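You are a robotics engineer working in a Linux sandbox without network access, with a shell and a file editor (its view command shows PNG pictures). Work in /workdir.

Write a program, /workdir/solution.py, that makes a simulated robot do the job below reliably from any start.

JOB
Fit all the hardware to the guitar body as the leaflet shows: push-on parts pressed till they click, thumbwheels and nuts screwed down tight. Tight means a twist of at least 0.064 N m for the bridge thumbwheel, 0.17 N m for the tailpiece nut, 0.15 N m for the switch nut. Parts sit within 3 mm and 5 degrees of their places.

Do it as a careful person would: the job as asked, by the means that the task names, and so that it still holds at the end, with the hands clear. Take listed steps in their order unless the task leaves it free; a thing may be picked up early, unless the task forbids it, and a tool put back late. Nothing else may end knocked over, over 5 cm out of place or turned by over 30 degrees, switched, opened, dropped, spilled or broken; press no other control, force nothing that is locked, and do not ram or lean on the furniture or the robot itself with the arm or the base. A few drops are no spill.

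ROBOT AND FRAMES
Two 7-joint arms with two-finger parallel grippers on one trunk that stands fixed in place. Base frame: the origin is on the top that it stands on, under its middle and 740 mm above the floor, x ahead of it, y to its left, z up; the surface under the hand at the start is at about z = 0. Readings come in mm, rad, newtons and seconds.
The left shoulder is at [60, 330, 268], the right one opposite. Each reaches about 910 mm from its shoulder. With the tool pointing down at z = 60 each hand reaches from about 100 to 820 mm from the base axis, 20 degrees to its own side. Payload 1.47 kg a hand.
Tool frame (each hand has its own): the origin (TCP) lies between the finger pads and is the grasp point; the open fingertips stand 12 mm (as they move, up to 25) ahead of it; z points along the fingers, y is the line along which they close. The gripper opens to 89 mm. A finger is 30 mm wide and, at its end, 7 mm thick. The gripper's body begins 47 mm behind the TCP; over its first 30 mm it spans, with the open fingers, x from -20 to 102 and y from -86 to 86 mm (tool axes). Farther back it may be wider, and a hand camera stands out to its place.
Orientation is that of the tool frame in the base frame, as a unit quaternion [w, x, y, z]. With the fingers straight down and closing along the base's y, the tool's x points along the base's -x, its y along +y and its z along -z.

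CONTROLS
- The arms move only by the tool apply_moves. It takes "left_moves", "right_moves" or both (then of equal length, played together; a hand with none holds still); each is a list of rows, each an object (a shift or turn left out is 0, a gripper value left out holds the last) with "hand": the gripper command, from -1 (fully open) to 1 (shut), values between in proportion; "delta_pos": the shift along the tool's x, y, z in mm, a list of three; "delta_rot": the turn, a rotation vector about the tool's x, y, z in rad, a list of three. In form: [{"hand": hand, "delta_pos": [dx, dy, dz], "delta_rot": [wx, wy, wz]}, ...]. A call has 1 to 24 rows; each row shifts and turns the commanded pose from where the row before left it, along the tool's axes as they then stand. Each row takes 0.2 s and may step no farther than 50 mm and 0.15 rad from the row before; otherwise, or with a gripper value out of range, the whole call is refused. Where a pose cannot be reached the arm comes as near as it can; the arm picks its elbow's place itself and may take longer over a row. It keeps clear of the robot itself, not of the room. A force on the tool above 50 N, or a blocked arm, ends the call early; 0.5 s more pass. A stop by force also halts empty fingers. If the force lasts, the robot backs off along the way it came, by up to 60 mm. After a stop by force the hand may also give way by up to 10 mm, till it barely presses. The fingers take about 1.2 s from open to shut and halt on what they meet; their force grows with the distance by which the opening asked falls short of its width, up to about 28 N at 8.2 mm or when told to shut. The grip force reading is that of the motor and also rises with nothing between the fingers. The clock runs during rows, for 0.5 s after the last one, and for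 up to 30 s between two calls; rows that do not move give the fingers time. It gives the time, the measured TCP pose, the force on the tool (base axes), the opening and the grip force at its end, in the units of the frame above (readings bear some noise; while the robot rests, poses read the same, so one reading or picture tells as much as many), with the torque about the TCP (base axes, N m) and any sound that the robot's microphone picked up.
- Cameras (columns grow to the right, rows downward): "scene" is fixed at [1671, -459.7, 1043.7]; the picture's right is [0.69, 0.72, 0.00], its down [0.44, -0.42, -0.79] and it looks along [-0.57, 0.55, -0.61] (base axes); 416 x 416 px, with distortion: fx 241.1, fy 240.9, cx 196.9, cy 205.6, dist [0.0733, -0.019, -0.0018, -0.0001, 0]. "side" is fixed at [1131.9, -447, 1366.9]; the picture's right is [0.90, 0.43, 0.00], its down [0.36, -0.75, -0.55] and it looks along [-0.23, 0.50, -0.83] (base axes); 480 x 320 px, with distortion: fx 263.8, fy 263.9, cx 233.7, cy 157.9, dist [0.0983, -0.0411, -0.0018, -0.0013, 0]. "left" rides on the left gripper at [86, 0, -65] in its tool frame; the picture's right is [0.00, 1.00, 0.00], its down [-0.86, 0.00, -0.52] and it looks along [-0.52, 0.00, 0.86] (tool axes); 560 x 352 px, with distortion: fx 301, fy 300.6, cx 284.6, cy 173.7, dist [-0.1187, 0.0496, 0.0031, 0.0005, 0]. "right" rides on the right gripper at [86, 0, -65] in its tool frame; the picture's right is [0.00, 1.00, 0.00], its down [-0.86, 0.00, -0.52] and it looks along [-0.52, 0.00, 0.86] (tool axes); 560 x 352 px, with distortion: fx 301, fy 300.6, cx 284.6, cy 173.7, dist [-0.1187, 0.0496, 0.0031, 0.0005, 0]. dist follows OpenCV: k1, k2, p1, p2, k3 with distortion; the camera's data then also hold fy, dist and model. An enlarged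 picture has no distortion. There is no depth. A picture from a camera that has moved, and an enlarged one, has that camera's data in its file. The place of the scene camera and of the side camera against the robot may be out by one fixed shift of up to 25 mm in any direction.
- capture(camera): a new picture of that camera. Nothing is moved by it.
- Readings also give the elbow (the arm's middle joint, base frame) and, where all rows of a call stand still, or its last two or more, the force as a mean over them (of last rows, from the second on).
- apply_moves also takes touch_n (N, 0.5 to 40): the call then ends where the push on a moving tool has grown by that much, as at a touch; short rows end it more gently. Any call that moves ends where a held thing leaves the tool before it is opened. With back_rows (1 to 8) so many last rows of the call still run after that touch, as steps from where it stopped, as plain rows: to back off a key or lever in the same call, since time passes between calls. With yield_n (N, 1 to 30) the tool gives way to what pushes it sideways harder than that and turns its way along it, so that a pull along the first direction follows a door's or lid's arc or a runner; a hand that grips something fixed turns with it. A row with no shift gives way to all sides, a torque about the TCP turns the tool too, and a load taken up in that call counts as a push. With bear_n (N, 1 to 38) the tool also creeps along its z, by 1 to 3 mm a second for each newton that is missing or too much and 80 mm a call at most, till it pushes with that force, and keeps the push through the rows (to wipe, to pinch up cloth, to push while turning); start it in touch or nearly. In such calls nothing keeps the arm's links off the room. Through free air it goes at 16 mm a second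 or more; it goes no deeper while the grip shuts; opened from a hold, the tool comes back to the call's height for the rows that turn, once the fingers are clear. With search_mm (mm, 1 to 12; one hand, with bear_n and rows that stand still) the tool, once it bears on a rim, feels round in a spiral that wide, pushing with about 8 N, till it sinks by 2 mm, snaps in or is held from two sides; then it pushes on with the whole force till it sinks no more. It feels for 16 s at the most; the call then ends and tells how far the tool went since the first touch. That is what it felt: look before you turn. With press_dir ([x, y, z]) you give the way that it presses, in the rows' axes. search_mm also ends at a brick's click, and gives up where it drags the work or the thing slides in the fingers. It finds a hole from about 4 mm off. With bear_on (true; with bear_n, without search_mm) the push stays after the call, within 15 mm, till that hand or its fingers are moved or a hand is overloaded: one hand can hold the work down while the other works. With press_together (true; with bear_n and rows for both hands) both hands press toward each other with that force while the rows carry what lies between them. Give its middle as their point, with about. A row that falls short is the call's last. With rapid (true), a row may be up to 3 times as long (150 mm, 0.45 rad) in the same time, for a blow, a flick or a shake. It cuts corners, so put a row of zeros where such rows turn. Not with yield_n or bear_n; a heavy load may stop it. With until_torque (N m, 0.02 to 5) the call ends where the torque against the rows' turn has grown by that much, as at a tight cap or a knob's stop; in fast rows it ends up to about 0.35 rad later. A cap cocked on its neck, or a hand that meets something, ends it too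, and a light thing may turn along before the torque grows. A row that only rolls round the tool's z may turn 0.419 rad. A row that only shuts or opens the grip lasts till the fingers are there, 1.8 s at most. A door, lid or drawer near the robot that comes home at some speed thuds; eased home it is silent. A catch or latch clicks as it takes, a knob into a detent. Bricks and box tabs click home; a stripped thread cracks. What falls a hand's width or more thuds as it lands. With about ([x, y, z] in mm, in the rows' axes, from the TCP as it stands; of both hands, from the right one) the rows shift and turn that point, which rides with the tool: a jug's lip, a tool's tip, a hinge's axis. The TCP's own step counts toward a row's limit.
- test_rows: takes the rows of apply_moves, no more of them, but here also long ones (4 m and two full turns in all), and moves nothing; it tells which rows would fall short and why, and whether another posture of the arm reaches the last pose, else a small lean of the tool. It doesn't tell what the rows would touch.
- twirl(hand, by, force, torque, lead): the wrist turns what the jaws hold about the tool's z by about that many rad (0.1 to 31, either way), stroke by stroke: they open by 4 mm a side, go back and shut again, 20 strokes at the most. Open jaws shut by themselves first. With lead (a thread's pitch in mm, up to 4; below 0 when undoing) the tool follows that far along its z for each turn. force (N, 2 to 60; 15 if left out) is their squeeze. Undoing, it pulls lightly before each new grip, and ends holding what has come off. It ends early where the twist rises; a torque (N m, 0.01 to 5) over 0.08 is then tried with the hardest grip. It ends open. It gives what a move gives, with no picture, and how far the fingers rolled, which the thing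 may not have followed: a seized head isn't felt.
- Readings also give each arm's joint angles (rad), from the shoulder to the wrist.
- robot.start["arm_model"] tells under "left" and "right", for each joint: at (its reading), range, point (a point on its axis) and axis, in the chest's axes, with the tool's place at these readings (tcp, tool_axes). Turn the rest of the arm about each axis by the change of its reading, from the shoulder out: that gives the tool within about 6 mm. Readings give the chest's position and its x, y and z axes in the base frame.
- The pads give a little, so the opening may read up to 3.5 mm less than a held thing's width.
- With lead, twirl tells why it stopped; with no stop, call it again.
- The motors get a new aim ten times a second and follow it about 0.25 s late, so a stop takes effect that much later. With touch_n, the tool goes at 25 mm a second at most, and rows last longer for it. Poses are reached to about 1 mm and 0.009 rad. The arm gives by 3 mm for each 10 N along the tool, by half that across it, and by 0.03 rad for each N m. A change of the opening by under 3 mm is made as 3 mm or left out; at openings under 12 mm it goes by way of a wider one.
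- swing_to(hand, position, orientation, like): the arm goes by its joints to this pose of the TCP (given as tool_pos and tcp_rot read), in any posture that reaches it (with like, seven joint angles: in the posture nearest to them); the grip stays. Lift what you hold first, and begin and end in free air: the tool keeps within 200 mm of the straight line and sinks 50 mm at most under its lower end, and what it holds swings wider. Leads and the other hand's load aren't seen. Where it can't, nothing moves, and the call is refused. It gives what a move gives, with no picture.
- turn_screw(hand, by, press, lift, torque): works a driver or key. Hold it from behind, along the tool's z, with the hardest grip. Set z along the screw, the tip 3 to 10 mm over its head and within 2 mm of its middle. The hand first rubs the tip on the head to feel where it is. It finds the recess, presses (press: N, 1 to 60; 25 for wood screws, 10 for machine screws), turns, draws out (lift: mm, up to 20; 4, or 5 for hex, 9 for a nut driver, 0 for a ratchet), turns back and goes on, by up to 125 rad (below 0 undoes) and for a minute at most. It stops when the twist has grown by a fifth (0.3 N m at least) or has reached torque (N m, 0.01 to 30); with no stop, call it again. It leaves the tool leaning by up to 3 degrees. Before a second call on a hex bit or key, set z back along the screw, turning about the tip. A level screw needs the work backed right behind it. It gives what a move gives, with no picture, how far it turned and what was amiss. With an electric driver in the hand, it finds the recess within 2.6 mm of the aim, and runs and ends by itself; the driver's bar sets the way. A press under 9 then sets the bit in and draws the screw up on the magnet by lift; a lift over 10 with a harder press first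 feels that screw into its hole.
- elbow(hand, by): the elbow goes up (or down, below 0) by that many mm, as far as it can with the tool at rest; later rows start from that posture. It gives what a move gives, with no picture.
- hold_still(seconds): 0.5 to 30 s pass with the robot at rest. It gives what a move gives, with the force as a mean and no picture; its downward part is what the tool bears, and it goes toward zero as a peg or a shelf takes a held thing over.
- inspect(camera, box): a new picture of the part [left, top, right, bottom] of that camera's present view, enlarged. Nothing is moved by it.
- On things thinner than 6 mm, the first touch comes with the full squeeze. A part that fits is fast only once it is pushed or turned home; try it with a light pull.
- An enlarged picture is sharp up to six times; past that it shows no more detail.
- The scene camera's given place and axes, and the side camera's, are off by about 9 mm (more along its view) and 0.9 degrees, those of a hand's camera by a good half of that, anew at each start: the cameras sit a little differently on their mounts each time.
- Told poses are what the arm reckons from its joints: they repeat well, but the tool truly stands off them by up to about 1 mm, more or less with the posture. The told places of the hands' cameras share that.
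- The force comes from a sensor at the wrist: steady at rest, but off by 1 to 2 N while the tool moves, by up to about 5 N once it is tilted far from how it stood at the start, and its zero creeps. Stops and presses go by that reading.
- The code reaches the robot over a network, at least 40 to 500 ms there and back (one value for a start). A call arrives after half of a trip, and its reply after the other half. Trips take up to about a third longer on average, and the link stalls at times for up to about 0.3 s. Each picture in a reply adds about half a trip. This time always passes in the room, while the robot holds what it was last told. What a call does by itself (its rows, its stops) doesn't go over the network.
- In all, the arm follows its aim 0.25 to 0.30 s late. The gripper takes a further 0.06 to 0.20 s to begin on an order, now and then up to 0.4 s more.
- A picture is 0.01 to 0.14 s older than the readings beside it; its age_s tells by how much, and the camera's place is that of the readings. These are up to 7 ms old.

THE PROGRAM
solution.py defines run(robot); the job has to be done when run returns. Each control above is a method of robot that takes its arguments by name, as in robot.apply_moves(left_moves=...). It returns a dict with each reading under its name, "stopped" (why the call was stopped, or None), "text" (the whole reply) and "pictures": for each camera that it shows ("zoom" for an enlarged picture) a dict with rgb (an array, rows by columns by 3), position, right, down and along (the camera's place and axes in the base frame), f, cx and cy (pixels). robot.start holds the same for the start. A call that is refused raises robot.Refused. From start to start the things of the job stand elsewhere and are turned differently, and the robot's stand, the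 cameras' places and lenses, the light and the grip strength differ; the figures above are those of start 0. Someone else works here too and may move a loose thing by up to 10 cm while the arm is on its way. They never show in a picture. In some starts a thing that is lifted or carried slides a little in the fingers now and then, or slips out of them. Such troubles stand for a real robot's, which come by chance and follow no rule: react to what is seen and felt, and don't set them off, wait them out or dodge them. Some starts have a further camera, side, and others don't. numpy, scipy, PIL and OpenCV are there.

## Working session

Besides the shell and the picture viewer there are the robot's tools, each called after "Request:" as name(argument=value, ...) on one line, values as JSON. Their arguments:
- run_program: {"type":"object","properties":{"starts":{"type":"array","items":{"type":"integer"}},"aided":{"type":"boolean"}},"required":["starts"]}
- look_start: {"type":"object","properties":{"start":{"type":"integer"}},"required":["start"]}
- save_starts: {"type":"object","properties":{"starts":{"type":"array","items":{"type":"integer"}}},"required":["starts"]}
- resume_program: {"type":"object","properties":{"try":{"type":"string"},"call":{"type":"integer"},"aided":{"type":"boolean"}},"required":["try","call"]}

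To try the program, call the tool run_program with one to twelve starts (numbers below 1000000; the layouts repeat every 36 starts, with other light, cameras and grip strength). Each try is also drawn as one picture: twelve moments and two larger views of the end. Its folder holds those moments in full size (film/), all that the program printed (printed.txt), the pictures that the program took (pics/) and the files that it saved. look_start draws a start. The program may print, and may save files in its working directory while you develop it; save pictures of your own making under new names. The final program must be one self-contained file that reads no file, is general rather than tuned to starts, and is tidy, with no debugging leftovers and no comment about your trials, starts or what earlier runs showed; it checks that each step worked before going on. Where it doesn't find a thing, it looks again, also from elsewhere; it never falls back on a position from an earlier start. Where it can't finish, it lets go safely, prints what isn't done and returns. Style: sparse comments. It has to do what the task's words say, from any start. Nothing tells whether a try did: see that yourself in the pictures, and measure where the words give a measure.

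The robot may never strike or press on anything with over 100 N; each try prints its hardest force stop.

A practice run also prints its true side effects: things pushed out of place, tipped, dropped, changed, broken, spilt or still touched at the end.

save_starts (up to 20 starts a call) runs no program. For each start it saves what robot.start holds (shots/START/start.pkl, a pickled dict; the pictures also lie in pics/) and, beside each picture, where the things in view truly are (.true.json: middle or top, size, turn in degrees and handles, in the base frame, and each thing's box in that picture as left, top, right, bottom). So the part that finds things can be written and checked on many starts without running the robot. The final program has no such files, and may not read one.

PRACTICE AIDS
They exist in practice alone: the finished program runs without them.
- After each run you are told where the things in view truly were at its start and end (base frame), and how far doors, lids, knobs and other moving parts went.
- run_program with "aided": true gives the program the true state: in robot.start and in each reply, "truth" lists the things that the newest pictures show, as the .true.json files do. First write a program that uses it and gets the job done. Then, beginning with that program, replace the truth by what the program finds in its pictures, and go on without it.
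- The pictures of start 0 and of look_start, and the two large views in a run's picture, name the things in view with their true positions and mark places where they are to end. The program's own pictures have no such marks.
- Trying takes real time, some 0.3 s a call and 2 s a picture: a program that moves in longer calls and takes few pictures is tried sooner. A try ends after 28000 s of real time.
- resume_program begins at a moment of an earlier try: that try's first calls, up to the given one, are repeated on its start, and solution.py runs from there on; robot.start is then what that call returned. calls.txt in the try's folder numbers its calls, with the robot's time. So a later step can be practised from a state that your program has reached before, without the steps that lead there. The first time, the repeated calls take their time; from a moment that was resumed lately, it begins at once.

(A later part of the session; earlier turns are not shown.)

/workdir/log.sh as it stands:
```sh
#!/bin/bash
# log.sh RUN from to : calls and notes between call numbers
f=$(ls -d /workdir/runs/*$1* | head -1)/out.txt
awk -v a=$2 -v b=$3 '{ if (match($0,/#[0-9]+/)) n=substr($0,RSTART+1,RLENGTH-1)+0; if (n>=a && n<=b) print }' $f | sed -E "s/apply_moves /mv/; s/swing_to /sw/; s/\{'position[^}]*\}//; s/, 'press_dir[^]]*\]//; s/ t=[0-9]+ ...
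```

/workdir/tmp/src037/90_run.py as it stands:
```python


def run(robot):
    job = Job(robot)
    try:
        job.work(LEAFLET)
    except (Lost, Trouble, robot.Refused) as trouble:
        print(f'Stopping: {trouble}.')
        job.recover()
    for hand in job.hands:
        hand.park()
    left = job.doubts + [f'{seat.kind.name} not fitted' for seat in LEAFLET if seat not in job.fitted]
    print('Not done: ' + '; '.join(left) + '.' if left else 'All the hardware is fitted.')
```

```bash
cd /workdir; cat src/50_job.py
```

```text
# ---------------------------------------------------------------- the job

STATIONS = [(x, y) for y in (-360, 0, 360) for x in (410, 600)]
RELAY, STRIP = (-10, 84), (21, 0)  # bare places on the guitar's top where a part can be set down
CLEAR, LOOSE = 88, 46  # the heights that clear everything on the guitar and beside it
GAP = 6.5  # how much wider than a part the fingers come down
AROUND = np.arange(24) * math.pi / 12
PROBES = raised(np.r_[[[0, 0]], circle(1.2, n=6)[[0, 3, 1, 4, 2, 5]], circle(2.3, n=9)], 0)


class Lost(Exception):
    pass


def grip_at(at, yaw, width, pitch=0.):
    """The tool's pose that has the fingertips at that point; their lower corner, if it is pitched."""
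    R = down(yaw, pitch)
    return Pose(at - R @ [-15.5 * np.sign(pitch), 0, tip_depth(width)], R)


def lying_frame(kind, pose):
    """A level frame under a part that lies on its side, with x along its length."""
    along, middle = (pose.R[:, 0], kind.base / 2 * Z) if kind.period else (pose.R[:, 2], kind.middle)
    return flat(*pose(middle)[:2], kind.bottom(pose), heading(along))


def corner_grip(pose):
    """Takes the lying switch tip by the corner of the pads, so that pitching the hand stands it up."""
    return lying_frame(TIP, pose) @ grip_at([10, 0, 0.3], math.pi, TIP.width, -0.38)


def grips(kind, pose):
    """How far the fingers may stop short, and the ways to take the part: cost, the tool's pose and the width."""
    frame, width, hold, spare = pose, kind.width, kind.hold, 3.5 + max(0, -kind.hold)
    yaws, step = (0, math.pi) if kind.period or lying(pose) else AROUND, 11 if kind.period else 5.5
    if kind is GUARD:
        ways = [(x, math.pi) for x in (20, 26, 32, 38)] + [(x, 0) for x in (35, 41)]
        return spare, [((x - 20) / 15, pose @ grip_at([x, -5.7, hold], yaw, width, 0.42), width) for x, yaw in ways]
    if kind is WASHER and upright(pose) and abs(pose.p[2] - PEG) > 4:  # level pads ride up over it, their corners don't
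        return spare, [(0, pose @ grip_at(hold * Z, yaw, width, 0.3), width) for yaw in yaws]
    if kind in PICKUPS and not upright(pose):
        frame, width, hold, spare = lying_frame(kind, pose) @ flat(0, 0, 0, math.pi / 2), 70, 6, 6
        if not lying(pose):
            return spare, [(0, frame @ grip_at(turn(yaw * Z) @ [-17, 0, 1], yaw, width, -0.3), width) for yaw in yaws]
    elif kind in (TAILPIECE, BRIDGE) and lying(pose):
        frame, width, hold = lying_frame(kind, pose), kind.base, kind.width - 4
    elif not kind.period and lying(pose):
        frame, hold, spare = lying_frame(kind, pose), 2, max(3.5, width / 2 - 4)
    elif not upright(pose):
        frames = [flat(*pose(kind.middle)[:2], kind.bottom(pose), yaw) for yaw in yaws]
        return spare, [(0, frame @ grip_at([-19, 0, 1], 0, width, -0.3), width) for frame in frames]
    ways = [(0.15 * i * i, frame @ grip_at(turn(yaw * Z) @ [i * step, 0, hold], yaw, width), width)
            for yaw in yaws for i in (0, 1, -1, 2, -2)]
    if kind is RING:  # by one end, with a finger inside, to take it to where there is room
        ways += [(3, frame @ grip_at([x, 0, hold], yaw + math.pi / 2, 10.2), 10.2) for yaw in yaws for x in (41, -41)]
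    return spare, ways


def clutter(view, kind, pose):
    """A measure of what else shows where the fingers of a grip would come down."""
    chart = Chart(view, pose(kind.middle), kind.radius + 45, pose(kind.middle)[2])
    own = cv2.fillConvexPoly(np.zeros(chart.edges.shape, np.uint8),
                             cv2.convexHull(chart.cast(pose(kind.points)).round().astype(np.int32)), 1)
    foreign = (chart.edges > 0.45) & (cv2.dilate(own, np.ones((5, 5))) == 0)
    points, strength = chart.grid[foreign], (chart.edges[foreign] - 0.45) / 0.5

    def measure(grip, width):
        x, y = np.abs((points - grip([0, 0, 20])) @ turn(heading(grip.R[:, 1]) * Z))[:, [1, 0]].T
        under = ((20 - x) / 4).clip(0, 1) * ((width / 2 + 21 - y) / 9).clip(0, 1) * (y > width / 2 - 2)
        return (strength * under).sum() / 40

    return measure


def clash(points, tool, *widths):
    """How deep the points would stand in the fingers at these openings."""
    points = tool.inverse()(points)
    return max((1.5 - (points @ planes[:, :3].T + planes[:, 3]).max(1)).max(initial=0)
               for planes in (finger(side, width) for side in (1, -1) for width in widths))


class Job:
    def __init__(self, robot):
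        self.robot = robot
        self.hands = Hand(robot, 'right'), Hand(robot, 'left')
        self.guitar, self.fitted, self.doubts = None, [], []
        self.first, self.patches, self.hint = {}, [], None
        self.emptied, self.doubted, self.shunned, self.snags = [], [], [], []

    def use(self, hand):
        for other in self.hands:
            if other is not hand:
                other.park()
        return hand

    def hand_for(self, point, then=None):
        """The hand that reaches the point best; if both do, the one that reaches `then` best."""
        able = [hand for hand in self.hands if hand.reaches(point) and point[1] * hand.side > -140]
        goal = then if then is not None and able else point
        return self.use(min(able or self.hands, key=lambda hand: distance(hand.shoulder, goal)))

    # ---- looking

    def begin(self):
        self.park()
        for hand in self.hands:
            for attempt in range(3):
                if attempt or self.guitar is None:
                    self.guitar = rough_guitar([View(self.robot.capture(camera='scene')['pictures']['scene'])])
                guitar = calibrate(self.use(hand), self.guitar(TOP * Z))
                if guitar:
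                    self.guitar = guitar
                    break
            else:
                raise Lost('the guitar body was not found')
            for station in STATIONS:
                if self.hands[station[1] > 0] is hand:
                    self.patches += self.scan(station) * (station[1] != 0)

    def scan(self, station, shift=0, pitch=0.45):
        """The patches in two pictures round the station."""
        hand, middle, patches = self.use(self.hands[station[1] > 0]), np.add([*station, 4], [shift, 2 * shift, 0]), []
        hand.travel(hand.facing(middle, down(math.pi, pitch), 400))
        for centre in middle + np.outer([-105, 105], Y):
            view = self.covered(hand.zoom(centre + raised(oblong(250, 300), 0), 3), hand, self.fitted)
            first = self.first.setdefault(tuple(centre), view)
            for spot in (centre[:2] + [x, y] for x in (-55, 55) for y in (-105, 0, 105)):
                levels = self.levels([*spot, 0], 50)
                patches += [Patch(view, first, np.r_[spot, z]) for z in (8, TOP) if z in levels]
        return patches

    def find_guitar(self, hand):
        for yaw in (0, -0.7, 0.7):
            centre = self.guitar(TOP * Z)
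            self.use(hand).travel(hand.facing(centre, down(math.pi + yaw, 0.45), 400))
            view = self.covered(hand.look(), hand, [])
            pose, support = align(GUITAR, [view], rough_guitar([view]), [15, 15, 0, 0, 0, 5], (24, 16, 10, 6, 3))
            note('find guitar', pose.p, round(support, 2))
            if support > 0.45:
                self.guitar = pose
                return
        raise Lost('the guitar body is not to be seen')

    def covered(self, view, hand, seats):
        view.covers = view.covers + [(self.guitar @ seat.pose, seat.kind.planes, 1.5) for seat in seats]
        if hand.load:
            view.covers.append((hand.pose @ hand.held, hand.load.planes, 2.5))
        return view

    def sight_guitar(self, hand, views, seats):
        """The guitar's pose as this arm reckons it from where it stands, or None if it isn't where it was."""
        views = [self.covered(copy.copy(view), hand, seats) for view in views]
        moved, _ = align(GUITAR, views[:1], self.guitar, [5, 5, 0, 0, 0, 2], (24, 12, 6))
        pose, support = max((align(GUITAR, views, start, [2, 2, 0.3, 0, 0, 1], (8, 4, 3))
                             for start in (moved, self.guitar)), key=lambda f: f[1])
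        note('guitar', pose.p, round(math.degrees(heading(pose.R[:, 0])), 2), 'support', round(support, 2))
        if support > 0.5:
            self.guitar = flat(*pose.p[:2], 0, heading(pose.R[:, 0]))
            return pose

    def sight_load(self, hand, view):
        """Checks how the part sits in the fingers."""
        kind, axes = hand.load, turn((heading(hand.pose.R[:, 1]) - math.pi / 2) * Z)
        pose, spin = hand.pose @ hand.held, 2 * (kind is GUARD)

        def best(starts, spread, reaches):
            return max((align(kind.shape, [view], pose.nudged(np.r_[axes @ [x, 0, z], axes @ [0, pitch, 0]]),
                              spread, reaches, axes) for x, z, pitch in starts), key=lambda f: f[1])

        sunk, support = best([(0, 0, 0), (0, -5, 0)], [0.25, 1, 4, 0, 0.3, spin], (12, 6, 3))
        swung, better = best([(x, z, pitch) for x, z in ((0, 0), (0, -5), (5, 0), (-5, 0)) for pitch in (0, 20, -20)],
                             [4, 1, 4, 0, 8, spin], (20, 10, 5, 3))
        note('held', *[x for q, s in ((sunk, support), (swung, better)) for x in ((q.p - pose.p) @ hand.pose.R, round(turn_vector(q.R @ pose.R.T) @ hand.pose.R[:, 1], 2), round(s, 2))])
        moved = apart(swung, sunk) > 3 and better > support + (0.05 if kind.period else 0.12)
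        hand.held = hand.pose.inverse() @ (swung if moved else sunk)
        if max(support, better) < 0.4:
            raise Trouble(f'the {kind.name} does not sit well in the fingers')

    def inside(self, point):
        """How far the point is within the guitar's outline."""
        return cv2.pointPolygonTest(BODY.astype(np.float32), self.guitar.inverse()(point)[:2].tolist(), True)

    def levels(self, point, margin):
        """The heights at which something may lie near the point."""
        inside = self.inside(point)
        return BENCH_LEVELS * (inside < margin) + GUITAR_LEVELS * (inside > -margin)

    def free(self, kind, point):
        """Whether a loose part of that kind may be at this point."""
        local = self.guitar.inverse()(point)
        taken = [seat.pose.p for seat in self.fitted if seat.kind in [kind] + lookalikes(kind)]
        return (point[0] < 720 and abs(point[1]) < 600 and (point[0] > 320 or abs(point[1]) > 230)
                and all(distance(local[:2], place[:2]) > 9 for place in taken))

    def leads(self, kind):
        """Places to look at, the likeliest first, with the ways that the part may lie there and guesses at it."""
        hint, self.hint = self.hint, None
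        if hint is not None:
            yield hint, kind.rolls, []
            for station in sorted(STATIONS, key=lambda station: distance(station, hint[:2]))[:3]:
                yield from self.ranked(kind, self.scan(station), kind.rolls, [], 2, 0.7)
        yield from self.ranked(kind, self.patches, (0, 90) if kind in (TIP, BRIDGE) else (0,), self.emptied, 6)
        for shift, pitch in ((0, 0.45), (-15, 0.25), (20, 0.1)):
            self.find_guitar(self.hands[0])
            self.patches = [patch for station in STATIONS for patch in self.scan(station, shift, pitch)]
            self.emptied = []
            yield from self.ranked(kind, self.patches, kind.rolls, [], 8)

    def ranked(self, kind, patches, rolls, passed, count, least=0.33):
        def near(spot, others):
            return sum(distance(spot[:2], other[:2]) < 15 for other in others)

        doubted, chosen = [spot for other, spot in self.doubted if other is kind], []
        found = [(merit - 0.15 * near(pose(kind.middle), doubted), pose, eye)
                 for merit, pose, eye in sightings(kind, patches, rolls)]
        for merit, pose, eye in sorted(found, key=lambda f: -f[0]):
            spot = pose(kind.middle) - kind.middle
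            if merit > least and len(chosen) < count and self.free(kind, spot) and not near(spot, passed + chosen):
                chosen.append(spot)
                note('lead', kind.name, spot, round(merit, 2))
                yield spot, rolls, [slid(kind, pose, eye, level) for level in self.levels(spot, 35)]

    def find(self, seat):
        for spot, rolls, guesses in self.leads(seat.kind):
            found = self.examine(seat, spot, rolls, guesses)
            if found:
                return found
            self.doubted.append((seat.kind, spot))
        raise Lost(f'no loose {seat.kind.name} is to be seen')

    def examine(self, seat, spot, rolls, guesses):
        """Looks at the spot from above and from a slant; gives the hand, the part's pose and the view from above."""
        kind, hand = seat.kind, self.hand_for(spot, self.guitar(seat.pose.p))
        hand.travel(hand.facing(spot, down(hand.azimuth(spot) + math.pi, 0.45), 260 + 1.2 * max(0, 420 - spot[0])))
        above = hand.zoom(spot + raised(circle(kind.radius + 40), 0), 0)
        masked = self.covered(copy.copy(above), hand, self.fitted)
        overhang = [(washer, WASHER.planes, 1.) for washer in washer_near(above, kind, spot)]
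        masked.covers += overhang
        rated = [found for found in candidates(kind, masked, spot, 25, rolls, guesses) if self.free(kind, found[1].p)]
        note('above', [(round(m, 2), p(kind.middle).round()) for m, p in rated[:3]])
        guesses = []
        for merit, pose in rated:
            if merit > max(0.3, rated[0][0] - 0.25) and not any(alike(pose, guess) for guess in guesses):
                guesses.append(pose)
        for _ in range(2):
            if not guesses:
                break
            middle = guesses[0](kind.middle)
            here = [guess for guess in guesses if distance(guess(kind.middle)[:2], middle[:2]) < 10]
            guesses = [guess for guess in guesses if guess not in here]
            grip, width, _ = self.choose_grip(hand, kind, here[0], above)
            hand.open_to(width + 10)
            hand.travel(hand.eased(Pose([*middle[:2], CLEAR + 26], plumb(grip))))
            slanted = self.covered(hand.zoom(middle + raised(circle(kind.radius + 15), 0), 0), hand, self.fitted)
            slanted.covers += overhang
            pose = identify(kind, [masked, slanted], here[:6], self.levels(middle, 20))
            if pose:
                return hand, pose, above

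    # ---- handling

    def obstacles(self, kind, pose, view):
        """Points of what is known to stand near the part."""
        known = [self.guitar(SOLID)] + [(self.guitar @ seat.pose)(seat.kind.shape.P) for seat in self.fitted]
        known += [washer(WASHER.shape.P) for washer in washer_near(view, kind, pose.p)]
        known = np.concatenate(known + [snag + raised(circle(2.5), 1) for snag in self.snags])
        return known[np.linalg.norm(known - pose.p, axis=1) < 90]

    def choose_grip(self, hand, kind, pose, view):
        spare, ways = grips(kind, pose)
        bare = any(distance(pose(kind.middle), self.guitar([*spot, TOP + 7])) < 22 for spot in (RELAY, STRIP))
        if bare and kind is TIP and lying(pose):
< truncated lines 275-330 >
...ims=True) + 5) ** 5).sum(0))
            tool = min((grip_at(top + turn(yaw * Z) @ [x, y, 0], yaw, 0)
                        for yaw in AROUND for x in (0, 7, -7, 14, -14) for y in (0, 5, -5)),
                       key=lambda tool: clash(known, tool, 0) + hand.strain(tool) + distance(tool.p[:2], top[:2]) / 10)
            hand.rise(CLEAR + 20 - hand.pose.p[2])
            hand.shut()
            hand.glide(Pose([*tool.p[:2], hand.pose.p[2]], tool.R))
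            if hand.feel(tool.shifted(-4 * Z), 3):
                hand.bear(5)
                hand.go(hand.pose.shifted(15 * away), step=2)
                note('dragged', away, hand.force)
            hand.rise(CLEAR + 26 - hand.pose.p[2])
        self.hint = self.hint + 10 * away

    def carry(self, hand, goal):
        """Lifts the part clear and takes it to above the tool's pose `goal`."""
        def above(tool):
            return tool.shifted((CLEAR - hand.load.bottom(tool @ hand.held)) * Z)

        if distance(hand.pose.R[2], goal.R[2]) > 0.5:  # it travels upright and leans only when it is there
            for tool in (hand.pose, Pose(hand.pose.p, plumb(hand.pose)), Pose(goal.p, plumb(goal)), goal):
                hand.glide(above(tool).shifted(20 * Z))
        else:
            hand.glide(above(hand.pose))
        hand.glide(above(goal))
        if abs(hand.width - hand.span) > 4:
            raise Trouble(f'the {hand.load.name} slipped from the fingers')

    def stand(self, hand, kind, pose, held):
        """The best way to set a part down on the guitar's top, as its cost and the tool's pose.

        One on its head is tipped onto its side; one on its side till it will fall on its foot, or else
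        turned for a better grip."""
        if kind.period and (upright(pose) or kind not in PICKUPS):
            spot, yaw, roll = (STRIP, math.pi / 2, 0.7 * np.sign(pose.R[2, 1])) if lying(pose) else (RELAY, 0, 0)
            ways = [(0, self.guitar @ flat(*spot, TOP, yaw + half) @ kind.resting(roll)) for half in (0, math.pi)]
        else:
            axis = unit(held.R[:, 2] * [1, 0, 1])
            held = Pose(held(kind.middle) - axis * kind.height / 2, np.c_[Y, np.cross(axis, Y), axis])
            rolls = {0: 0, 0.55: 20 if kind is TIP else 0.5, math.pi / 2: 3, 1.8: 4, 2: 4.5}
            ways = [(cost, self.guitar @ flat(*RELAY, TOP, yaw) @ kind.resting(way * roll))
                    for roll, cost in rolls.items() for way in (1, -1) for yaw in AROUND[::12 if kind.period else 1]]
        tips, rated = raised(oblong(31, 1), tip_depth(kind.width)), []
        for cost, rest in ways:
            tool = rest @ held.inverse()
            if tool.R[2, 2] < 0 and -0.5 < tool.R[2, 0] < 0.89:
                cost += hand.strain(corner_grip(rest)) if lying(rest) else 0  # the grip that will stand it up
                rated.append((cost + hand.strain(tool) + max(0, TOP - tool(tips)[:, 2].min()) / 5, tool))
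        return min(rated, key=lambda r: r[0], default=(99, None))

    def set_down(self, hand):
        kind, pose = hand.load, hand.pose @ hand.held
        tool = self.stand(hand, kind, pose, hand.held)[1]
        if not tool:
            raise Trouble(f'the {kind.name} cannot be set down as it is held')
        self.carry(hand, tool)
        if not self.sight_guitar(hand, [hand.look()], self.fitted):
            self.find_guitar(hand)
        tool = self.stand(hand, kind, pose, hand.held)[1]
        if apart(hand.pose, Pose([*tool.p[:2], hand.pose.p[2]], tool.R)) > 8:
            self.carry(hand, tool)
        hand.go(tool.shifted(12 * Z))
        hand.feel(tool.shifted(-3 * Z))
        hand.bear(0.5)
        note('set down', kind.bottom(hand.pose @ hand.held))
        self.hint = np.r_[(hand.pose @ hand.held)(kind.middle)[:2], TOP]
        self.release(hand)
        hand.go(hand.pose.shifted(-22 * hand.pose.R[:, 2] * (kind.period > 0 and lying(pose))), step=4)
        hand.rise(CLEAR + 35 - hand.pose.p[2])

    def release(self, hand):
        hand.open_to(hand.width + 7)
        hand.load = None

    def placing(self, hand, seat):
        """The seat's pose in the guitar's frame, turned as suits the hand."""
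        back = hand.held.inverse()
        spots = [seat.pose @ flat(0, 0, 0, yaw) for yaw in np.arange(0, 6.2, seat.kind.period or math.pi / 12)]
        return min(spots, key=lambda spot: hand.strain(self.guitar @ spot @ back))

    def can_fit(self, hand, seat):
        tool = self.guitar @ self.placing(hand, seat) @ hand.held.inverse()
        nearer = hand.side * self.guitar(seat.pose.p)[1] >= 0
        lean = {TIP: 1.35, GUARD: 0.6, WASHER: 0.6}.get(seat.kind, 0.3)
        slack = 45 if nearer or seat.kind is GUARD else -10
        across = hand.span > seat.kind.width / 2
        return across and -tool.R[2, 2] > math.cos(lean) and hand.stretch(tool) < REACH + slack

    def fetch(self, seat):
        """Gets the part into a hand that can fit it, by way of the guitar's top if need be."""
        for _ in range(4):
            hand, pose, view = self.find(seat)
            self.pick(hand, seat.kind, pose, view)
            if self.can_fit(hand, seat):
                return hand
            self.set_down(hand)
        raise Trouble(f'no grip on the {seat.kind.name} suits its place')

    # ---- fitting

    def insert(self, hand, seat):
        """Puts the held part onto its post; gives the seat's pose as this arm reckons it."""
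        kind, spot, guitar = seat.kind, self.placing(hand, seat), self.guitar

        def tool(z):
            return guitar @ spot.shifted((z - seat.home) * Z) @ hand.held.inverse()

        for _ in range(4):
            self.carry(hand, tool(CLEAR))
            both = np.r_[(hand.pose @ hand.held)(kind.points), (guitar @ spot)(kind.points)]
            views = [hand.look(), hand.zoom(both, 10)]
            self.sight_load(hand, views[1])
            if not self.can_fit(hand, seat):
                raise Trouble(f'the {kind.name} has turned in the fingers')
            guitar = self.sight_guitar(hand, views, self.fitted)
            if not guitar:
                self.find_guitar(hand)
                guitar = self.guitar
            if apart(hand.pose, tool(CLEAR)) > 15:
                continue
            if self.probe(hand, seat, tool(0), guitar.p[2]):
                return guitar @ spot
        raise Trouble(f'the {kind.name} does not go onto its post')

    def probe(self, hand, seat, base, level):
        """Feels round till the part sinks onto its post. The tool's pose `base` puts it at the guitar's `level`."""
        def height():
            return seat.kind.bottom(hand.pose @ hand.held) - level

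        def lower(offset):
            if hand.go(hand.pose.shifted(max(0, top + 2 - height()) * Z), base.shifted(offset + (top + 3) * Z)):
                raise Trouble(f'the {seat.kind.name} was stopped above its post')
            hand.feel(base.shifted(offset + (seat.home - 2) * Z))
            note('probe', offset[:2], 'off', ((hand.pose.p - base.p) @ turn(heading(hand.pose.R[:, 1]) * Z - math.pi / 2 * Z))[:2] * [-1, 1], 'proud', round(height() - seat.rests, 1))

        top, goal, hand.heard = seat.meets, seat.rests + 2, False
        hand.go(base.shifted((top + 9) * Z))
        if top - seat.rests < 6:  # it sinks so little that the post's top has to be felt first
            lower(4 * base.R[:, 1])
            hand.bear(0)
            if seat.kind is TIP:  # what it hangs lower than it seemed, it is farther along the line of sight
                sight = hand.pose(hand.held.p) - hand.pose(CAMERA.p)
                base = base.shifted(np.clip(height() - top, -3, 5) * (sight / sight[2] - Z))
            top, goal = max(top, height()), height() - 1.5
        for offset in PROBES:
            lower(offset)
            before = math.inf
            while goal - 0.5 < height() < before - 1 and not hand.heard:
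                before = height()
                hand.bear(6)
                if goal - 0.5 < height() < before - 1:
                    hand.bear(0)
                    hand.feel(hand.pose.shifted((seat.home - 2 - height()) * Z))
                note('  eased', round(height() - seat.rests, 1))
            hand.bear(0)
            if abs(hand.width - hand.span) > 4:
                raise Trouble(f'the {seat.kind.name} slipped from the fingers')
            if height() < max(goal, (2 * seat.rests + seat.meets) / 3) or hand.heard:
                return True
        return False

    def screw(self, hand, seat, place, proud):
        """Turns the part down till the twist is reached."""
        kind = seat.kind

        def effort(yaw):
            return hand.strain(Pose(place.p, down(yaw))) + apart(hand.pose, Pose(hand.pose.p, down(yaw))) / 200

        yaw = min(np.arange(0, 6.2, 0.1), key=effort)
        grip = grip_at(place.p + (proud + kind.hold) * Z, yaw, kind.width)
        hand.open_to(kind.width + 7)
        hand.glide(grip.shifted(max(0, hand.pose.p[2] - grip.p[2]) * Z))
        hand.feel(grip, 3)
        hand.shut()
        if abs(hand.width - kind.width) > 4:
            return False
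        hand.bear(4)
        left = 2 * math.pi * (proud + 2.5)
        while left > 1:
            reply = self.robot.twirl(hand=hand.name, by=min(left, 25), force=20, torque=seat.torque, lead=1)
            stopped = hand.read(reply)
            if stopped:
                return 'torque' in stopped
            left -= max(1, reply['fingers rolled'])
        return False

    def press(self, hand, seat, place, proud):
        """Pushes the part home with the fingertips; gives whether it clicked, if it is to, and how proud it feels."""
        kind = seat.kind
        gap = {RING: 42, WASHER: 17}.get(kind, 0)
        yaws = heading(place.R[:, 0]) + np.arange(0, 6.2, math.pi if kind.period else math.pi / 12)
        tool = min((grip_at(place(kind.height * Z), yaw, gap) for yaw in yaws), key=hand.strain)
        hand.glide(tool.shifted(max(proud + 15, hand.pose.p[2] - tool.p[2]) * Z))
        hand.open_to(gap)
        if hand.feel(tool.shifted((proud + 6) * Z), 5) or not hand.feel(tool.shifted(-4 * Z)):
            return False, math.inf
        for force in (13, 23, 33, 40) if seat.clicks else (9,):
            if hand.bear(force) or hand.heard:
                break
        note('pressed', force, 'heard', hand.heard, 'proud', round(hand.pose.p[2] - tool.p[2], 1))
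        hand.bear(0)
        return hand.heard or not seat.clicks, hand.pose.p[2] - tool.p[2]

    def withdraw(self, hand, seat):
        hand.rise(max(CLEAR + 26, seat.rests + seat.kind.height + 50) - hand.pose.p[2])

    def check(self, hand, seat):
        """The seat's pose and how far the part stands proud of it, as seen; None if the part isn't there."""
        self.withdraw(hand, seat)
        hand.open_to(60)
        view = hand.look()
        guitar = self.sight_guitar(hand, [view], self.fitted + [seat])
        if not guitar:
            self.find_guitar(hand)
            guitar, view = self.guitar, hand.zoom((self.guitar @ seat.pose)(seat.kind.points), 20)
        place = guitar @ seat.pose
        if seat.kind is RING:
            self.covered(view, hand, [s for s in self.fitted if s.kind is not RING])
        pose, support = max((align(seat.kind.shape, [view], place.shifted(z * Z), [0.1, 0.1, 3, 0, 0, 0], (6, 3))
                             for z in (0, 4, 8)), key=lambda f: f[1])
        note('check', 'proud', (pose.p - place.p), 'support', round(support, 2), 'colour', round(seat.kind.likeness([view], pose), 2))
        return (place, pose.p[2] - place.p[2]) if support > 0.45 else None

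    def fit_part(self, seat):
        hand = self.fetch(seat)
        place = self.insert(hand, seat)
        proud, heard = seat.kind.bottom(hand.pose @ hand.held) - place.p[2], hand.heard
        self.release(hand)
        self.hint = np.r_[place.p[:2], TOP]
        for _ in range(3):
            felt = math.inf
            if seat.torque:
                if not hand.reaches(place.p, 70):  # far across, the upper arm would sink onto the leaflet's stand
                    hand, place = self.change_hands(hand, seat, place)
                fast = self.screw(hand, seat, place, max(0, proud))
            elif not seat.clicks and proud < 2:
                fast = True
            else:
                if not hand.reaches(place.p):
                    hand, place = self.change_hands(hand, seat, place)
                self.withdraw(hand, seat)
                hand.heard = heard
                fast, felt = self.press(hand, seat, place, max(0, proud))
                heard = hand.heard
            seen = self.check(hand, seat)
            if not seen and not (fast and (seat.torque or seat.clicks)):
                raise Trouble(f'the {seat.kind.name} is not on its place')
            place, proud = seen or (place, 0)
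            if fast and min(proud, felt + 1) < 2.5:
                break
        else:
            self.doubts.append(f'the {seat.kind.name} may not be fully home')
        self.fitted.append(seat)
        self.hint, self.shunned = None, []

    def change_hands(self, hand, seat, place):
        """Brings the nearer hand over the seat; gives it, and the seat's pose as its arm reckons it."""
        if hand.side * place.p[1] < 0:
            self.withdraw(hand, seat)
            hand = self.hand_for(place.p)
            hand.travel(Pose([*place.p[:2], CLEAR + 26], down(hand.azimuth(place.p) + math.pi)))
            place = (self.check(hand, seat) or [place])[0]
        return hand, place

    def recover(self):
        """Leaves both hands empty and clear."""
        for hand in self.hands:
            if hand.load and abs(hand.width - hand.span) < 4:
                try:
                    self.set_down(hand)
                except (Lost, Trouble) as trouble:
                    print(f'Letting go: {trouble}.')
                    hand.feel(hand.pose.shifted(-hand.load.bottom(hand.pose @ hand.held) * Z), 3)
            if hand.load:
                point = (hand.pose @ hand.held).p
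                self.hint, hand.load = np.r_[point[:2], TOP if self.inside(point) > 0 else 4], None
            if hand.pose.p[2] < CLEAR + 26:
                hand.open_to(hand.width + 7)
                hand.rise(CLEAR + 26 - hand.pose.p[2])

    def park(self):
        for hand in self.hands:
            hand.park()

    def work(self, seats):
        self.begin()
        for seat in seats:
            note('==', seat.kind.name, seat.pose.p)
            for attempt in range(14):
                try:
                    self.fit_part(seat)
                    break
                except Trouble as trouble:
                    print(f'Trying again: {trouble}.')
                    self.recover()
                if attempt % 5 == 4 and self.hint is not None:
                    self.doubted += [(seat.kind, self.hint)] * 2
                    self.hint = None
            else:
                raise Lost(f'the {seat.kind.name} could not be fitted')
```

```bash
cd /workdir; sed -n 272,335p src/50_job.py
```

```text
        spare, ways = grips(kind, pose)
        bare = any(distance(pose(kind.middle), self.guitar([*spot, TOP + 7])) < 22 for spot in (RELAY, STRIP))
        if bare and kind is TIP and lying(pose):
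            ways.append((-3, corner_grip(pose), TIP.width))
        crowding, known = clutter(view, kind, pose), self.obstacles(kind, pose, view)

        def cost(way):
            own, grip, width = way
            onward = 0 if upright(pose) else self.stand(hand, kind, pose, grip.inverse() @ pose)[0]
            failed = sum(math.exp(-(apart(grip, other) / 25) ** 2) for other in self.shunned)
            obstacles = 0 if bare else crowding(grip, width) + 2 * clash(known, grip, width, width + GAP)
            return own + obstacles + hand.strain(grip) + onward * (own >= 0) + 2 * failed

        own, grip, width = min(ways, key=cost)
        note('grip', 'own', round(own, 2), 'crowd', round(crowding(grip, width), 2), 'clash', round(clash(known, grip, width, width + GAP), 2), 'strain', round(hand.strain(grip), 2), 'roll', round(hand.roll(grip), 2))
        return grip, width, spare

    def pick(self, hand, kind, pose, view):
        grip, width, spare = self.choose_grip(hand, kind, pose, view)
        self.hint = pose(kind.middle) - kind.middle
        self.shunned += [grip, grip @ flat(0, 0, 0, math.pi)]
        if hand.stretch(grip) > REACH + 45:
            raise Trouble(f'the {kind.name} is hard to reach')
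        hand.open_to(width + GAP)
        hand.glide(Pose([*grip.p[:2], max(hand.pose.p[2], grip.p[2] + 30)], grip.R))
        if self.inside(grip.p) < -60:
            hand.go(Pose([*grip.p[:2], max(LOOSE + 28, grip.p[2] + 15)], grip.R))
        if hand.feel(grip, 3):
            hand.bear(0)
            if hand.pose.p[2] - grip.p[2] > spare:
                self.draw_clear(hand, kind, pose, view)
                raise Trouble(f'something is in the way of the fingers at the {kind.name}')
            if kind.hold < 0:
                hand.bear(7)
            else:
                hand.rise(0.5 + tip_depth(width) - tip_depth(hand.width))
        hand.shut()
        if not -2.6 < hand.width - width < 5:
            raise Trouble(f'the {kind.name} was not gripped')
        reached = grip @ Pose(grip.inverse()(hand.pose.p) * [1, 0, 1])
        hand.load, hand.span, hand.held = kind, hand.width, reached.inverse() @ pose
        self.shunned, self.snags = self.shunned[:-2], []
        self.emptied += [self.hint] * (self.inside(pose.p) < 0)
        for washer in washer_near(view, kind, pose.p):
            away = min((pose(kind.shape.P) - washer.p) * [1, 1, 0], key=np.linalg.norm)
            note('overhang', away)
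            hand.go(hand.pose.shifted(unit(away) * max(0, WASHER.radius + 5 - np.linalg.norm(away)) + 0.5 * Z), step=3)

    def draw_clear(self, hand, kind, pose, view):
        """Moves the part away from what a finger stands on: with that finger if it reaches it, else from above."""
        self.snags.append(hand.contact())
        top = np.r_[pose(kind.middle)[:2], pose(kind.points)[:, 2].max()]
        if self.snags[-1][2] < top[2] - 2:
            away = np.sign((top - self.snags[-1]) @ hand.pose.R[:, 1]) * hand.pose.R[:, 1]
            hand.go(hand.pose.shifted(17 * away + 0.3 * Z), step=2, touch_n=15)
        else:
            known = self.obstacles(kind, pose, view)
            rays = (top - known[known[:, 2] > kind.bottom(pose) + 2]) * [1, 1, 0]
            away = unit((rays / (np.linalg.norm(rays, axis=1, keepdims=True) + 5) ** 5).sum(0))
            tool = min((grip_at(top + turn(yaw * Z) @ [x, y, 0], yaw, 0)
                        for yaw in AROUND for x in (0, 7, -7, 14, -14) for y in (0, 5, -5)),
                       key=lambda tool: clash(known, tool, 0) + hand.strain(tool) + distance(tool.p[:2], top[:2]) / 10)
            hand.rise(CLEAR + 20 - hand.pose.p[2])
            hand.shut()
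```

```bash
cd /workdir; cat src/20_hand.py; cat src/90_run.py
```

```text
# ---------------------------------------------------------------- hands

DOWN = np.diag([-1., 1., -1.])
CAMERA = Pose([86, 0, -65], np.array([[0, 1, 0], [-.8565, 0, -.5162], [-.5162, 0, .8565]]).T)
BULK = np.array([[x, y, z] for x, y, z in ((-20, 86, -47), (60, 86, -47), (115, 25, -70), (0, 60, -250), (-50, 0, -250))
                 for y in (y, -y)])
GIVE = np.array([[0.45, 0, 0.25], [0, 0.4, 0], [0.25, 0, 0.77]])  # mm / N: outward, across, up
WRIST, REACH, CRUISE = -247 * Z, 595, 165


class Trouble(Exception):
    pass


def down(yaw, pitch=0.):
    """Fingers down, the camera on the side opposite to `yaw`; `pitch` raises the camera."""
    return turn(yaw * Z) @ turn(pitch * Y) @ DOWN


def plumb(pose):
    """Fingers down, closing along the same line as at that pose."""
    return down(heading(pose.R[:, 1]) - math.pi / 2)


def tip_depth(width):
    """How far the fingertips stand ahead of the TCP at this opening."""
    return float(np.interp(width, [0, 12, 24, 35, 45, 56, 67, 78, 89],
                           [24, 24.6, 24.7, 24.2, 23.3, 21.6, 19.1, 16, 12]))


def finger_ends(width):
    """The edges of the pads and shells at the ends of both fingers, in the tool's frame."""
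    end = tip_depth(width)
    layers = [(oblong(29, 100, 2.4, (0, end - 50.7)), (0, 2)), (oblong(31, 100, 2.2, (0, end - 50)), (2, 7))]
    return Shape([np.array([[x, side * (width / 2 + y), z] for x, z in outline for y in span])
                  for side in (1, -1) for outline, span in layers], step=0.7, keep=lambda p: p[2] > end - 14)


@functools.lru_cache
def finger(side, width):
    """The faces of a body round one whole finger, in the tool's frame."""
    return faces([[x, side * (width / 2 + y), tip_depth(width) - back] for x in (15.5, -15.5)
                  for y, back in ((0, 0), (7, 0), (14, 12), (0, 70), (22, 70))])


class Hand:
    def __init__(self, robot, name):
        self.robot, self.name = robot, name
        self.side = 1 if name == 'left' else -1
        self.model = {k: np.array(v) for k, v in robot.start['arm_model'][name].items()}
        self.chest = Pose(robot.start['chest position'], np.array(robot.start['chest axes']).T)
        self.shoulder = self.chest(self.model['point'][0])
        self.mount, self.white, self.heard = Pose(), np.ones(3), False
        self.load, self.held, self.span, self.zero = None, Pose(), 0., np.zeros(3)
        self.read(robot.start)
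        self.lens = self.look()

    def read(self, reply):
        w, x, y, z = reply[self.name + '_tcp_rot']
        self.pose = Pose(reply[self.name + '_tool_pos'], Rotation.from_quat([x, y, z, w]).as_matrix())
        self.force, self.moment = np.array(reply[self.name + '_wrist_force']), np.array(reply[self.name + '_moment'])
        self.joints = np.array(reply[self.name + '_joint angles'])
        self.width = reply[self.name + '_grip_width']
        self.heard |= 'snap' in reply['text'] or 'click' in reply['text']
        return reply['stopped']

    def azimuth(self, point):
        return heading(np.subtract(point, self.shoulder))

    def roll(self, pose):
        """The wrist's angle from the middle of its range, for a tool that points roughly down."""
        return wrap(heading(pose.R[:, 0] + np.cross(Z, pose.R[:, 1])) - self.azimuth(pose.p))

    def stretch(self, pose):
        """The distance from the shoulder to the wrist joint."""
        d = (pose(WRIST) - self.shoulder) @ pose.R
        return math.hypot(d[2], math.hypot(d[0], d[1]) - 76)

    def reaches(self, point, spare=0):
        return self.stretch(Pose([*point[:2], 90], DOWN)) < REACH - spare

    def strain(self, pose):
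        """How awkward the pose is for the wrist and the elbow, and how near to the leaflet's stand."""
        roll = abs(self.roll(pose))
        x, y, z = pose(BULK).T
        stand = np.minimum(345 - 0.36 * z - x, 280 - np.abs(y + 20)).clip(0).max()
        stand += max(0, math.hypot(*pose.R[:2, 2]) - 0.5) * max(0, 510 - pose(WRIST)[0])  # a low forearm
        return 0.05 * roll ** 2 + 30 * max(0, roll - 2.6) + max(0, self.stretch(pose) - REACH) / 10 + stand / 20

    def eased(self, pose):
        """The pose, drawn toward the shoulder as far as a bent elbow needs."""
        while self.stretch(pose) > REACH:
            pose = pose.shifted(5 * unit(self.shoulder - pose(WRIST)))
        return pose

    def posture(self, pose):
        """Joint angles that reach the pose with the elbow up, and by how many mm they miss it."""
        m = self.model

        def error(q):
            tool = Pose(m['tcp'], m['tool_axes'].T)
            for i in reversed(range(7)):
                R = turn(unit(m['axis'][i]) * (q[i] - m['at'][i]))
                tool = Pose(m['point'][i] - R @ m['point'][i], R) @ tool
            tool = self.chest @ tool
            return np.r_[tool.p - pose.p, 200 * turn_vector(tool.R @ pose.R.T), 3 * q[2], q[4]]

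        low, high = m['range'].T + [[0.1], [-0.1]]
        best = min((least_squares(error, [-self.azimuth(pose.p), 0, 0, 1.8, 0, 1.3, q], bounds=(low, high), max_nfev=40)
                    for q in (-2, 0, 2)), key=lambda s: s.cost)
        return best.x.tolist(), np.linalg.norm(best.fun[:6])

    def rows(self, rows, **options):
        return self.read(self.robot.apply_moves(**{self.name + '_moves': rows}, **options))

    def go(self, *poses, step=40., **options):
        """Straight through the poses; returns why it stopped short, if it did."""
        rows, last = [], self.pose
        for pose in poses:
            spin = turn_vector(last.R.T @ pose.R)
            n = max(1, math.ceil(distance(pose.p, last.p) / step), math.ceil(np.linalg.norm(spin) / 0.145))
            for i in range(n):
                shift = (pose.p - last.p) @ last.R @ turn(spin * i / n) / n
                rows.append({'delta_pos': shift.tolist(), 'delta_rot': (spin / n).tolist()})
            last = pose
        for i in range(0, len(rows), 24):
            stopped = self.rows(rows[i:i + 24], **options)
            if stopped:
                return stopped

    def rise(self, by):
        goal = self.pose.shifted(by * Z)
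        if self.go(goal) and not self.load:
            self.go(goal)

    def glide(self, goal):
        """Straight to the pose, with the wrist turning the way that keeps it within its range."""
        start = self.pose
        spin = self.roll(goal) + self.azimuth(goal.p) - self.roll(start) - self.azimuth(start.p)
        lean = turn_vector(turn(-spin * Z) @ goal.R @ start.R.T)
        n = max(1, math.ceil(distance(goal.p, start.p) / 39), math.ceil(math.hypot(spin, np.linalg.norm(lean)) / 0.135))
        stopped = self.go(*(Pose(start.p + s * (goal.p - start.p), turn(s * spin * Z) @ turn(s * lean) @ start.R)
                            for s in np.arange(1, n + 1) / n))
        if stopped or apart(self.pose, goal) > 12:
            raise Trouble(f'the {self.name} hand was stopped on its way ({stopped})')

    def feel(self, goal, step=1.5):
        """Gently to the pose, or as far as a touch; returns whether it touched."""
        self.zero = self.force
        return self.go(goal, step=step, touch_n=4)

    def bear(self, force):
        """Pushes straight down with that force, as the arm gives sideways too; returns why it stopped, if it did."""
        axes = turn(self.azimuth(self.pose.p) * Z)
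        for _ in range(4):
            excess = self.force - self.zero - force * Z
            if np.linalg.norm(excess) < 2:
                break
            shift = 0.85 * axes @ GIVE @ axes.T @ excess
            n = math.ceil(np.linalg.norm(shift) / 3)
            stopped = self.rows([{'delta_pos': (shift @ self.pose.R / n).tolist()}] * n + [{}])
            if stopped:
                return stopped

    def contact(self):
        """Where a fingertip stands on something, from the moment that a push gives."""
        self.bear(0)
        force, moment, tip = self.force, self.moment, self.pose.R[:, 2] * tip_depth(self.width)
        point = self.pose.p + tip
        self.bear(8)
        force, moment = self.force - force, 1000 * (self.moment - moment)
        self.bear(0)
        point += np.cross(Z, moment - np.cross(tip, force)) / max(force[2], 3)
        note('contact', point, self.pose.inverse()(point), force)
        return point

    def travel(self, goal):
        """Up, across by the joints, and down."""
        if distance(self.pose.p[:2], goal.p[:2]) > 60 or apart(Pose(goal.p, self.pose.R), goal) > 40:
            if self.pose.p[2] < CRUISE - 5:
                self.rise(CRUISE - self.pose.p[2])
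            self.swing(Pose([*goal.p[:2], max(goal.p[2], CRUISE)], goal.R))
        if apart(self.pose, goal) > 2:
            self.go(goal)
        if apart(self.pose, goal) > 5:
            raise Trouble(f'the {self.name} hand was stopped on its way')

    def swing(self, goal):
        x, y, z, w = Rotation.from_matrix(goal.R).as_quat().tolist()
        try:
            self.read(self.robot.swing_to(hand=self.name, position=goal.p.tolist(), orientation=[w, x, y, z],
                                          like=self.posture(goal)[0]))
        except self.robot.Refused:
            raise Trouble(f'the {self.name} hand finds no way to {goal.p.round()}')

    def open_to(self, width):
        self.rows([{'hand': float(np.clip(1 - width / 44.5, -1, 1))}])

    def shut(self):
        self.rows([{'hand': 1.}])

    def view(self, picture):
        return View(picture, self.mount, [(self.pose, finger(side, self.width), 1.5) for side in (1, -1)], self.white)

    def look(self):
        return self.view(self.robot.capture(camera=self.name)['pictures'][self.name])

    def zoom(self, points, margin=6.):
        """An enlarged picture of the points, with that many mm of room around them."""
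        lens = self.lens
        lens.camera = self.pose @ CAMERA @ self.mount
        points = np.reshape(points, (-1, 3))
        uv = lens.project(points)
        low, high = uv.min(0), uv.max(0)
        scale = lens.scale(points.mean(0))
        half = (high - low) / 2 + margin * scale
        half = np.clip((half / lens.size).max(), scale / 8, None).clip(1 / 12, 0.49) * lens.size
        centre = np.clip((low + high) / 2, half, lens.size - half)
        box = np.r_[centre - half, centre + half].round().astype(int).tolist()
        return self.view(self.robot.inspect(camera=self.name, box=box)['pictures']['zoom'])

    def park(self):
        spot = Pose([380, 430 * self.side, 260], down(math.pi + 0.3 * self.side))
        if apart(self.pose, spot) > 20:
            self.travel(spot)

    def facing(self, point, R, away):
        """The tool's pose that has the point in the middle of the picture, that far away."""
        return self.eased(Pose(point - R @ CAMERA([0, -0.1 * away, away]), R))


def apart(a, b):
    return distance(a.p, b.p) + 100 * np.linalg.norm(turn_vector(a.R.T @ b.R))


def run(robot):
    job = Job(robot)
    for step in (lambda: job.work(LEAFLET), job.recover, job.park):
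        try:
            step()
        except (Lost, Trouble, robot.Refused) as trouble:
            print(f'Stopping: {trouble}.')
    left = job.doubts + [f'{seat.kind.name} not fitted' for seat in LEAFLET if seat not in job.fitted]
    print('Not done: ' + '; '.join(left) + '.' if left else 'All the hardware is fitted.')
```

```bash
cd /workdir; ./log.sh 038_start227 635 680 | cut -c1-190
```

```text
#635 guitar [520.83 -69.43 -0.16] 89.58 support 0.72
#635 check proud [ 0.18 -0.11 0.13] support 0.76 colour 1.0
#635 == switch tip [128. 90. 60.3]
#635 lead switch tip [416.35 397.19 -1.89] 0.84
 #636 mvl p=[430.7,61.5,165.0] F=[0.4,-0.2,0.3] w=59.6 
 #637 swl p=[366.1,387.9,167.5] F=[0.7,0.0,0.1] w=59.6 
#638 above [(0.86,([416.,397.,3.])),(0.84,([415.,397.,5.])),(0.84,([415.,397.,5.]))]
#638 grip own 0.0 crowd 0.04 clash 0.0 strain 0.02 roll -0.65
 #639 mvl p=[366.2,387.9,167.5] F=[0.5,0.0,0.3] w=22.4 
 #640 swl p=[416.5,396.6,165.0] F=[0.3,-0.6,0.5] w=22.4 
 #641 mvl p=[415.3,396.7,114.6] F=[0.4,-0.5,0.6] w=22.4 
#642 identify switch tip 0.8 [] [416.11 397.52 6.2 ] tilt 1.57
#642 grip own 0.0 crowd 0.0 clash 0.0 strain 0.02 roll -0.66
 #643 mvl p=[415.2,396.8,114.1] F=[0.3,-0.3,0.5] w=18.4 
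 #644 mvl p=[415.7,397.6,113.9] F=[0.4,-0.5,0.3] w=18.4 
 #645 mvl p=[417.1,397.5,74.2] F=[0.5,-0.4,0.8] w=18.4 
 #646 mvl T p=[416.1,397.8,26.5] F=[0.4,-0.5,0.7] w=18.4 
 #647 mvl p=[416.3,397.5,26.4] F=[0.4,-0.3,0.6] w=12.4 g=27.6 
 #648 mvl p=[415.9,397.7,114.4] F=[0.3,-0.3,0.4] w=12.4 g=27.7 
 #649 mvl p=[436.7,-79.3,112.5] F=[0.1,-0.4,0.4] w=12.4 g=28.1 
#650 guitar [520.51 -69.17 -0.56] 89.68 support 0.89
 #651 mvl p=[436.5,-78.7,80.6] F=[0.3,-0.3,0.3] w=12.4 g=28.1 
 #652 mvl T p=[436.9,-79.2,68.2] F=[0.0,-0.1,1.0] w=12.4 g=27.9 STOP:row 11 touch 
#652 set down 41.77276195845207
 #653 mvl p=[436.8,-78.8,67.9] F=[0.1,-0.5,0.4] w=19.2 
 #654 mvl p=[436.7,-78.8,68.0] F=[0.2,-0.5,0.4] w=19.2 
 #655 mvl p=[436.5,-78.3,122.7] F=[0.2,-0.3,0.2] w=19.2 
 #656 mvl p=[436.7,-78.9,166.1] F=[0.4,-0.4,0.5] w=19.2 
 #657 swl p=[402.9,-41.4,207.8] F=[0.3,0.0,0.1] w=19.2 
#658 above [(0.92,([436.,-80.,46.])),(0.81,([436.,-80.,43.])),(0.61,([436.,-80.,48.]))]
#658 grip own -3 crowd 0.04 clash 0.11 strain 0.0 roll 0.03
 #659 mvl p=[402.8,-41.5,207.6] F=[0.3,-0.1,0.1] w=22.0 
 #660 swl p=[436.3,-80.5,165.3] F=[0.1,-0.3,0.7] w=22.0 
 #661 mvl p=[436.3,-79.7,113.3] F=[0.3,-0.4,0.7] w=22.0 
#662 identify switch tip 0.86 [] [435.89 -79.91 48.2 ] tilt 1.57
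#662 grip own -3 crowd 0.04 clash 0.0 strain 0.0 roll 0.04
 #663 mvl p=[436.1,-79.8,113.5] F=[0.3,-0.3,0.6] w=18.0 
 #664 mvl p=[439.3,-83.3,114.1] F=[0.0,-0.4,0.9] w=18.0 
 #665 mvl T p=[439.1,-83.4,70.4] F=[0.2,-0.5,0.9] w=18.0 
 #666 mvl p=[439.1,-83.4,70.2] F=[0.2,-0.5,1.1] w=12.0 g=27.9 
 #667 mvl p=[439.2,-83.3,136.5] F=[0.2,-0.5,1.0] w=12.0 g=28.2 
 #668 mvl p=[439.5,-83.0,138.6] F=[0.1,-0.2,0.3] w=12.0 g=27.7 
 #669 mvl p=[442.0,78.5,138.4] F=[0.2,-0.4,0.8] w=12.0 g=28.1 
 #670 mvl p=[441.8,77.7,122.8] F=[-0.2,-0.1,0.2] w=12.0 g=27.6 
 #671 mvl p=[441.9,79.2,102.4] F=[0.0,-0.2,0.4] w=12.0 g=27.7 
#673 held [ 1.95 -1.93 -0.56] -0.0 0.82 [-0.75 -1.73 2.29] -0.02 0.88
#673 guitar [520.85 -69.52 0.14] 89.62 support 0.79
 #674 mvl p=[440.9,79.6,91.8] F=[-0.2,0.2,0.1] w=12.0 g=27.6 
 #675 mvl p=[436.8,81.6,85.2] F=[-0.2,0.1,0.3] w=12.0 g=27.3 
 #676 mvl T p=[436.9,81.3,85.2] F=[0.0,0.3,0.7] w=12.0 g=28.2 STOP:row 3 touch 
#676 probe [-3.52 1.9 ] off [0.18 4.03] proud 5.6
 #677 mvl p=[441.0,80.6,87.2] F=[-0.3,0.0,0.2] w=12.0 g=27.9 
 #678 mvl T p=[441.1,80.4,82.9] F=[-0.2,0.0,0.7] w=12.0 g=27.8 STOP:row 6 touch 
#678 probe [0. 0.] off [ 0.08 -0.14] proud 3.3
 #679 mvl p=[440.3,81.0,83.0] F=[-0.1,0.0,-0.1] w=19.2 
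 #680 mvl p=[440.2,80.0,137.0] F=[-0.2,0.0,0.0] w=19.2 
```

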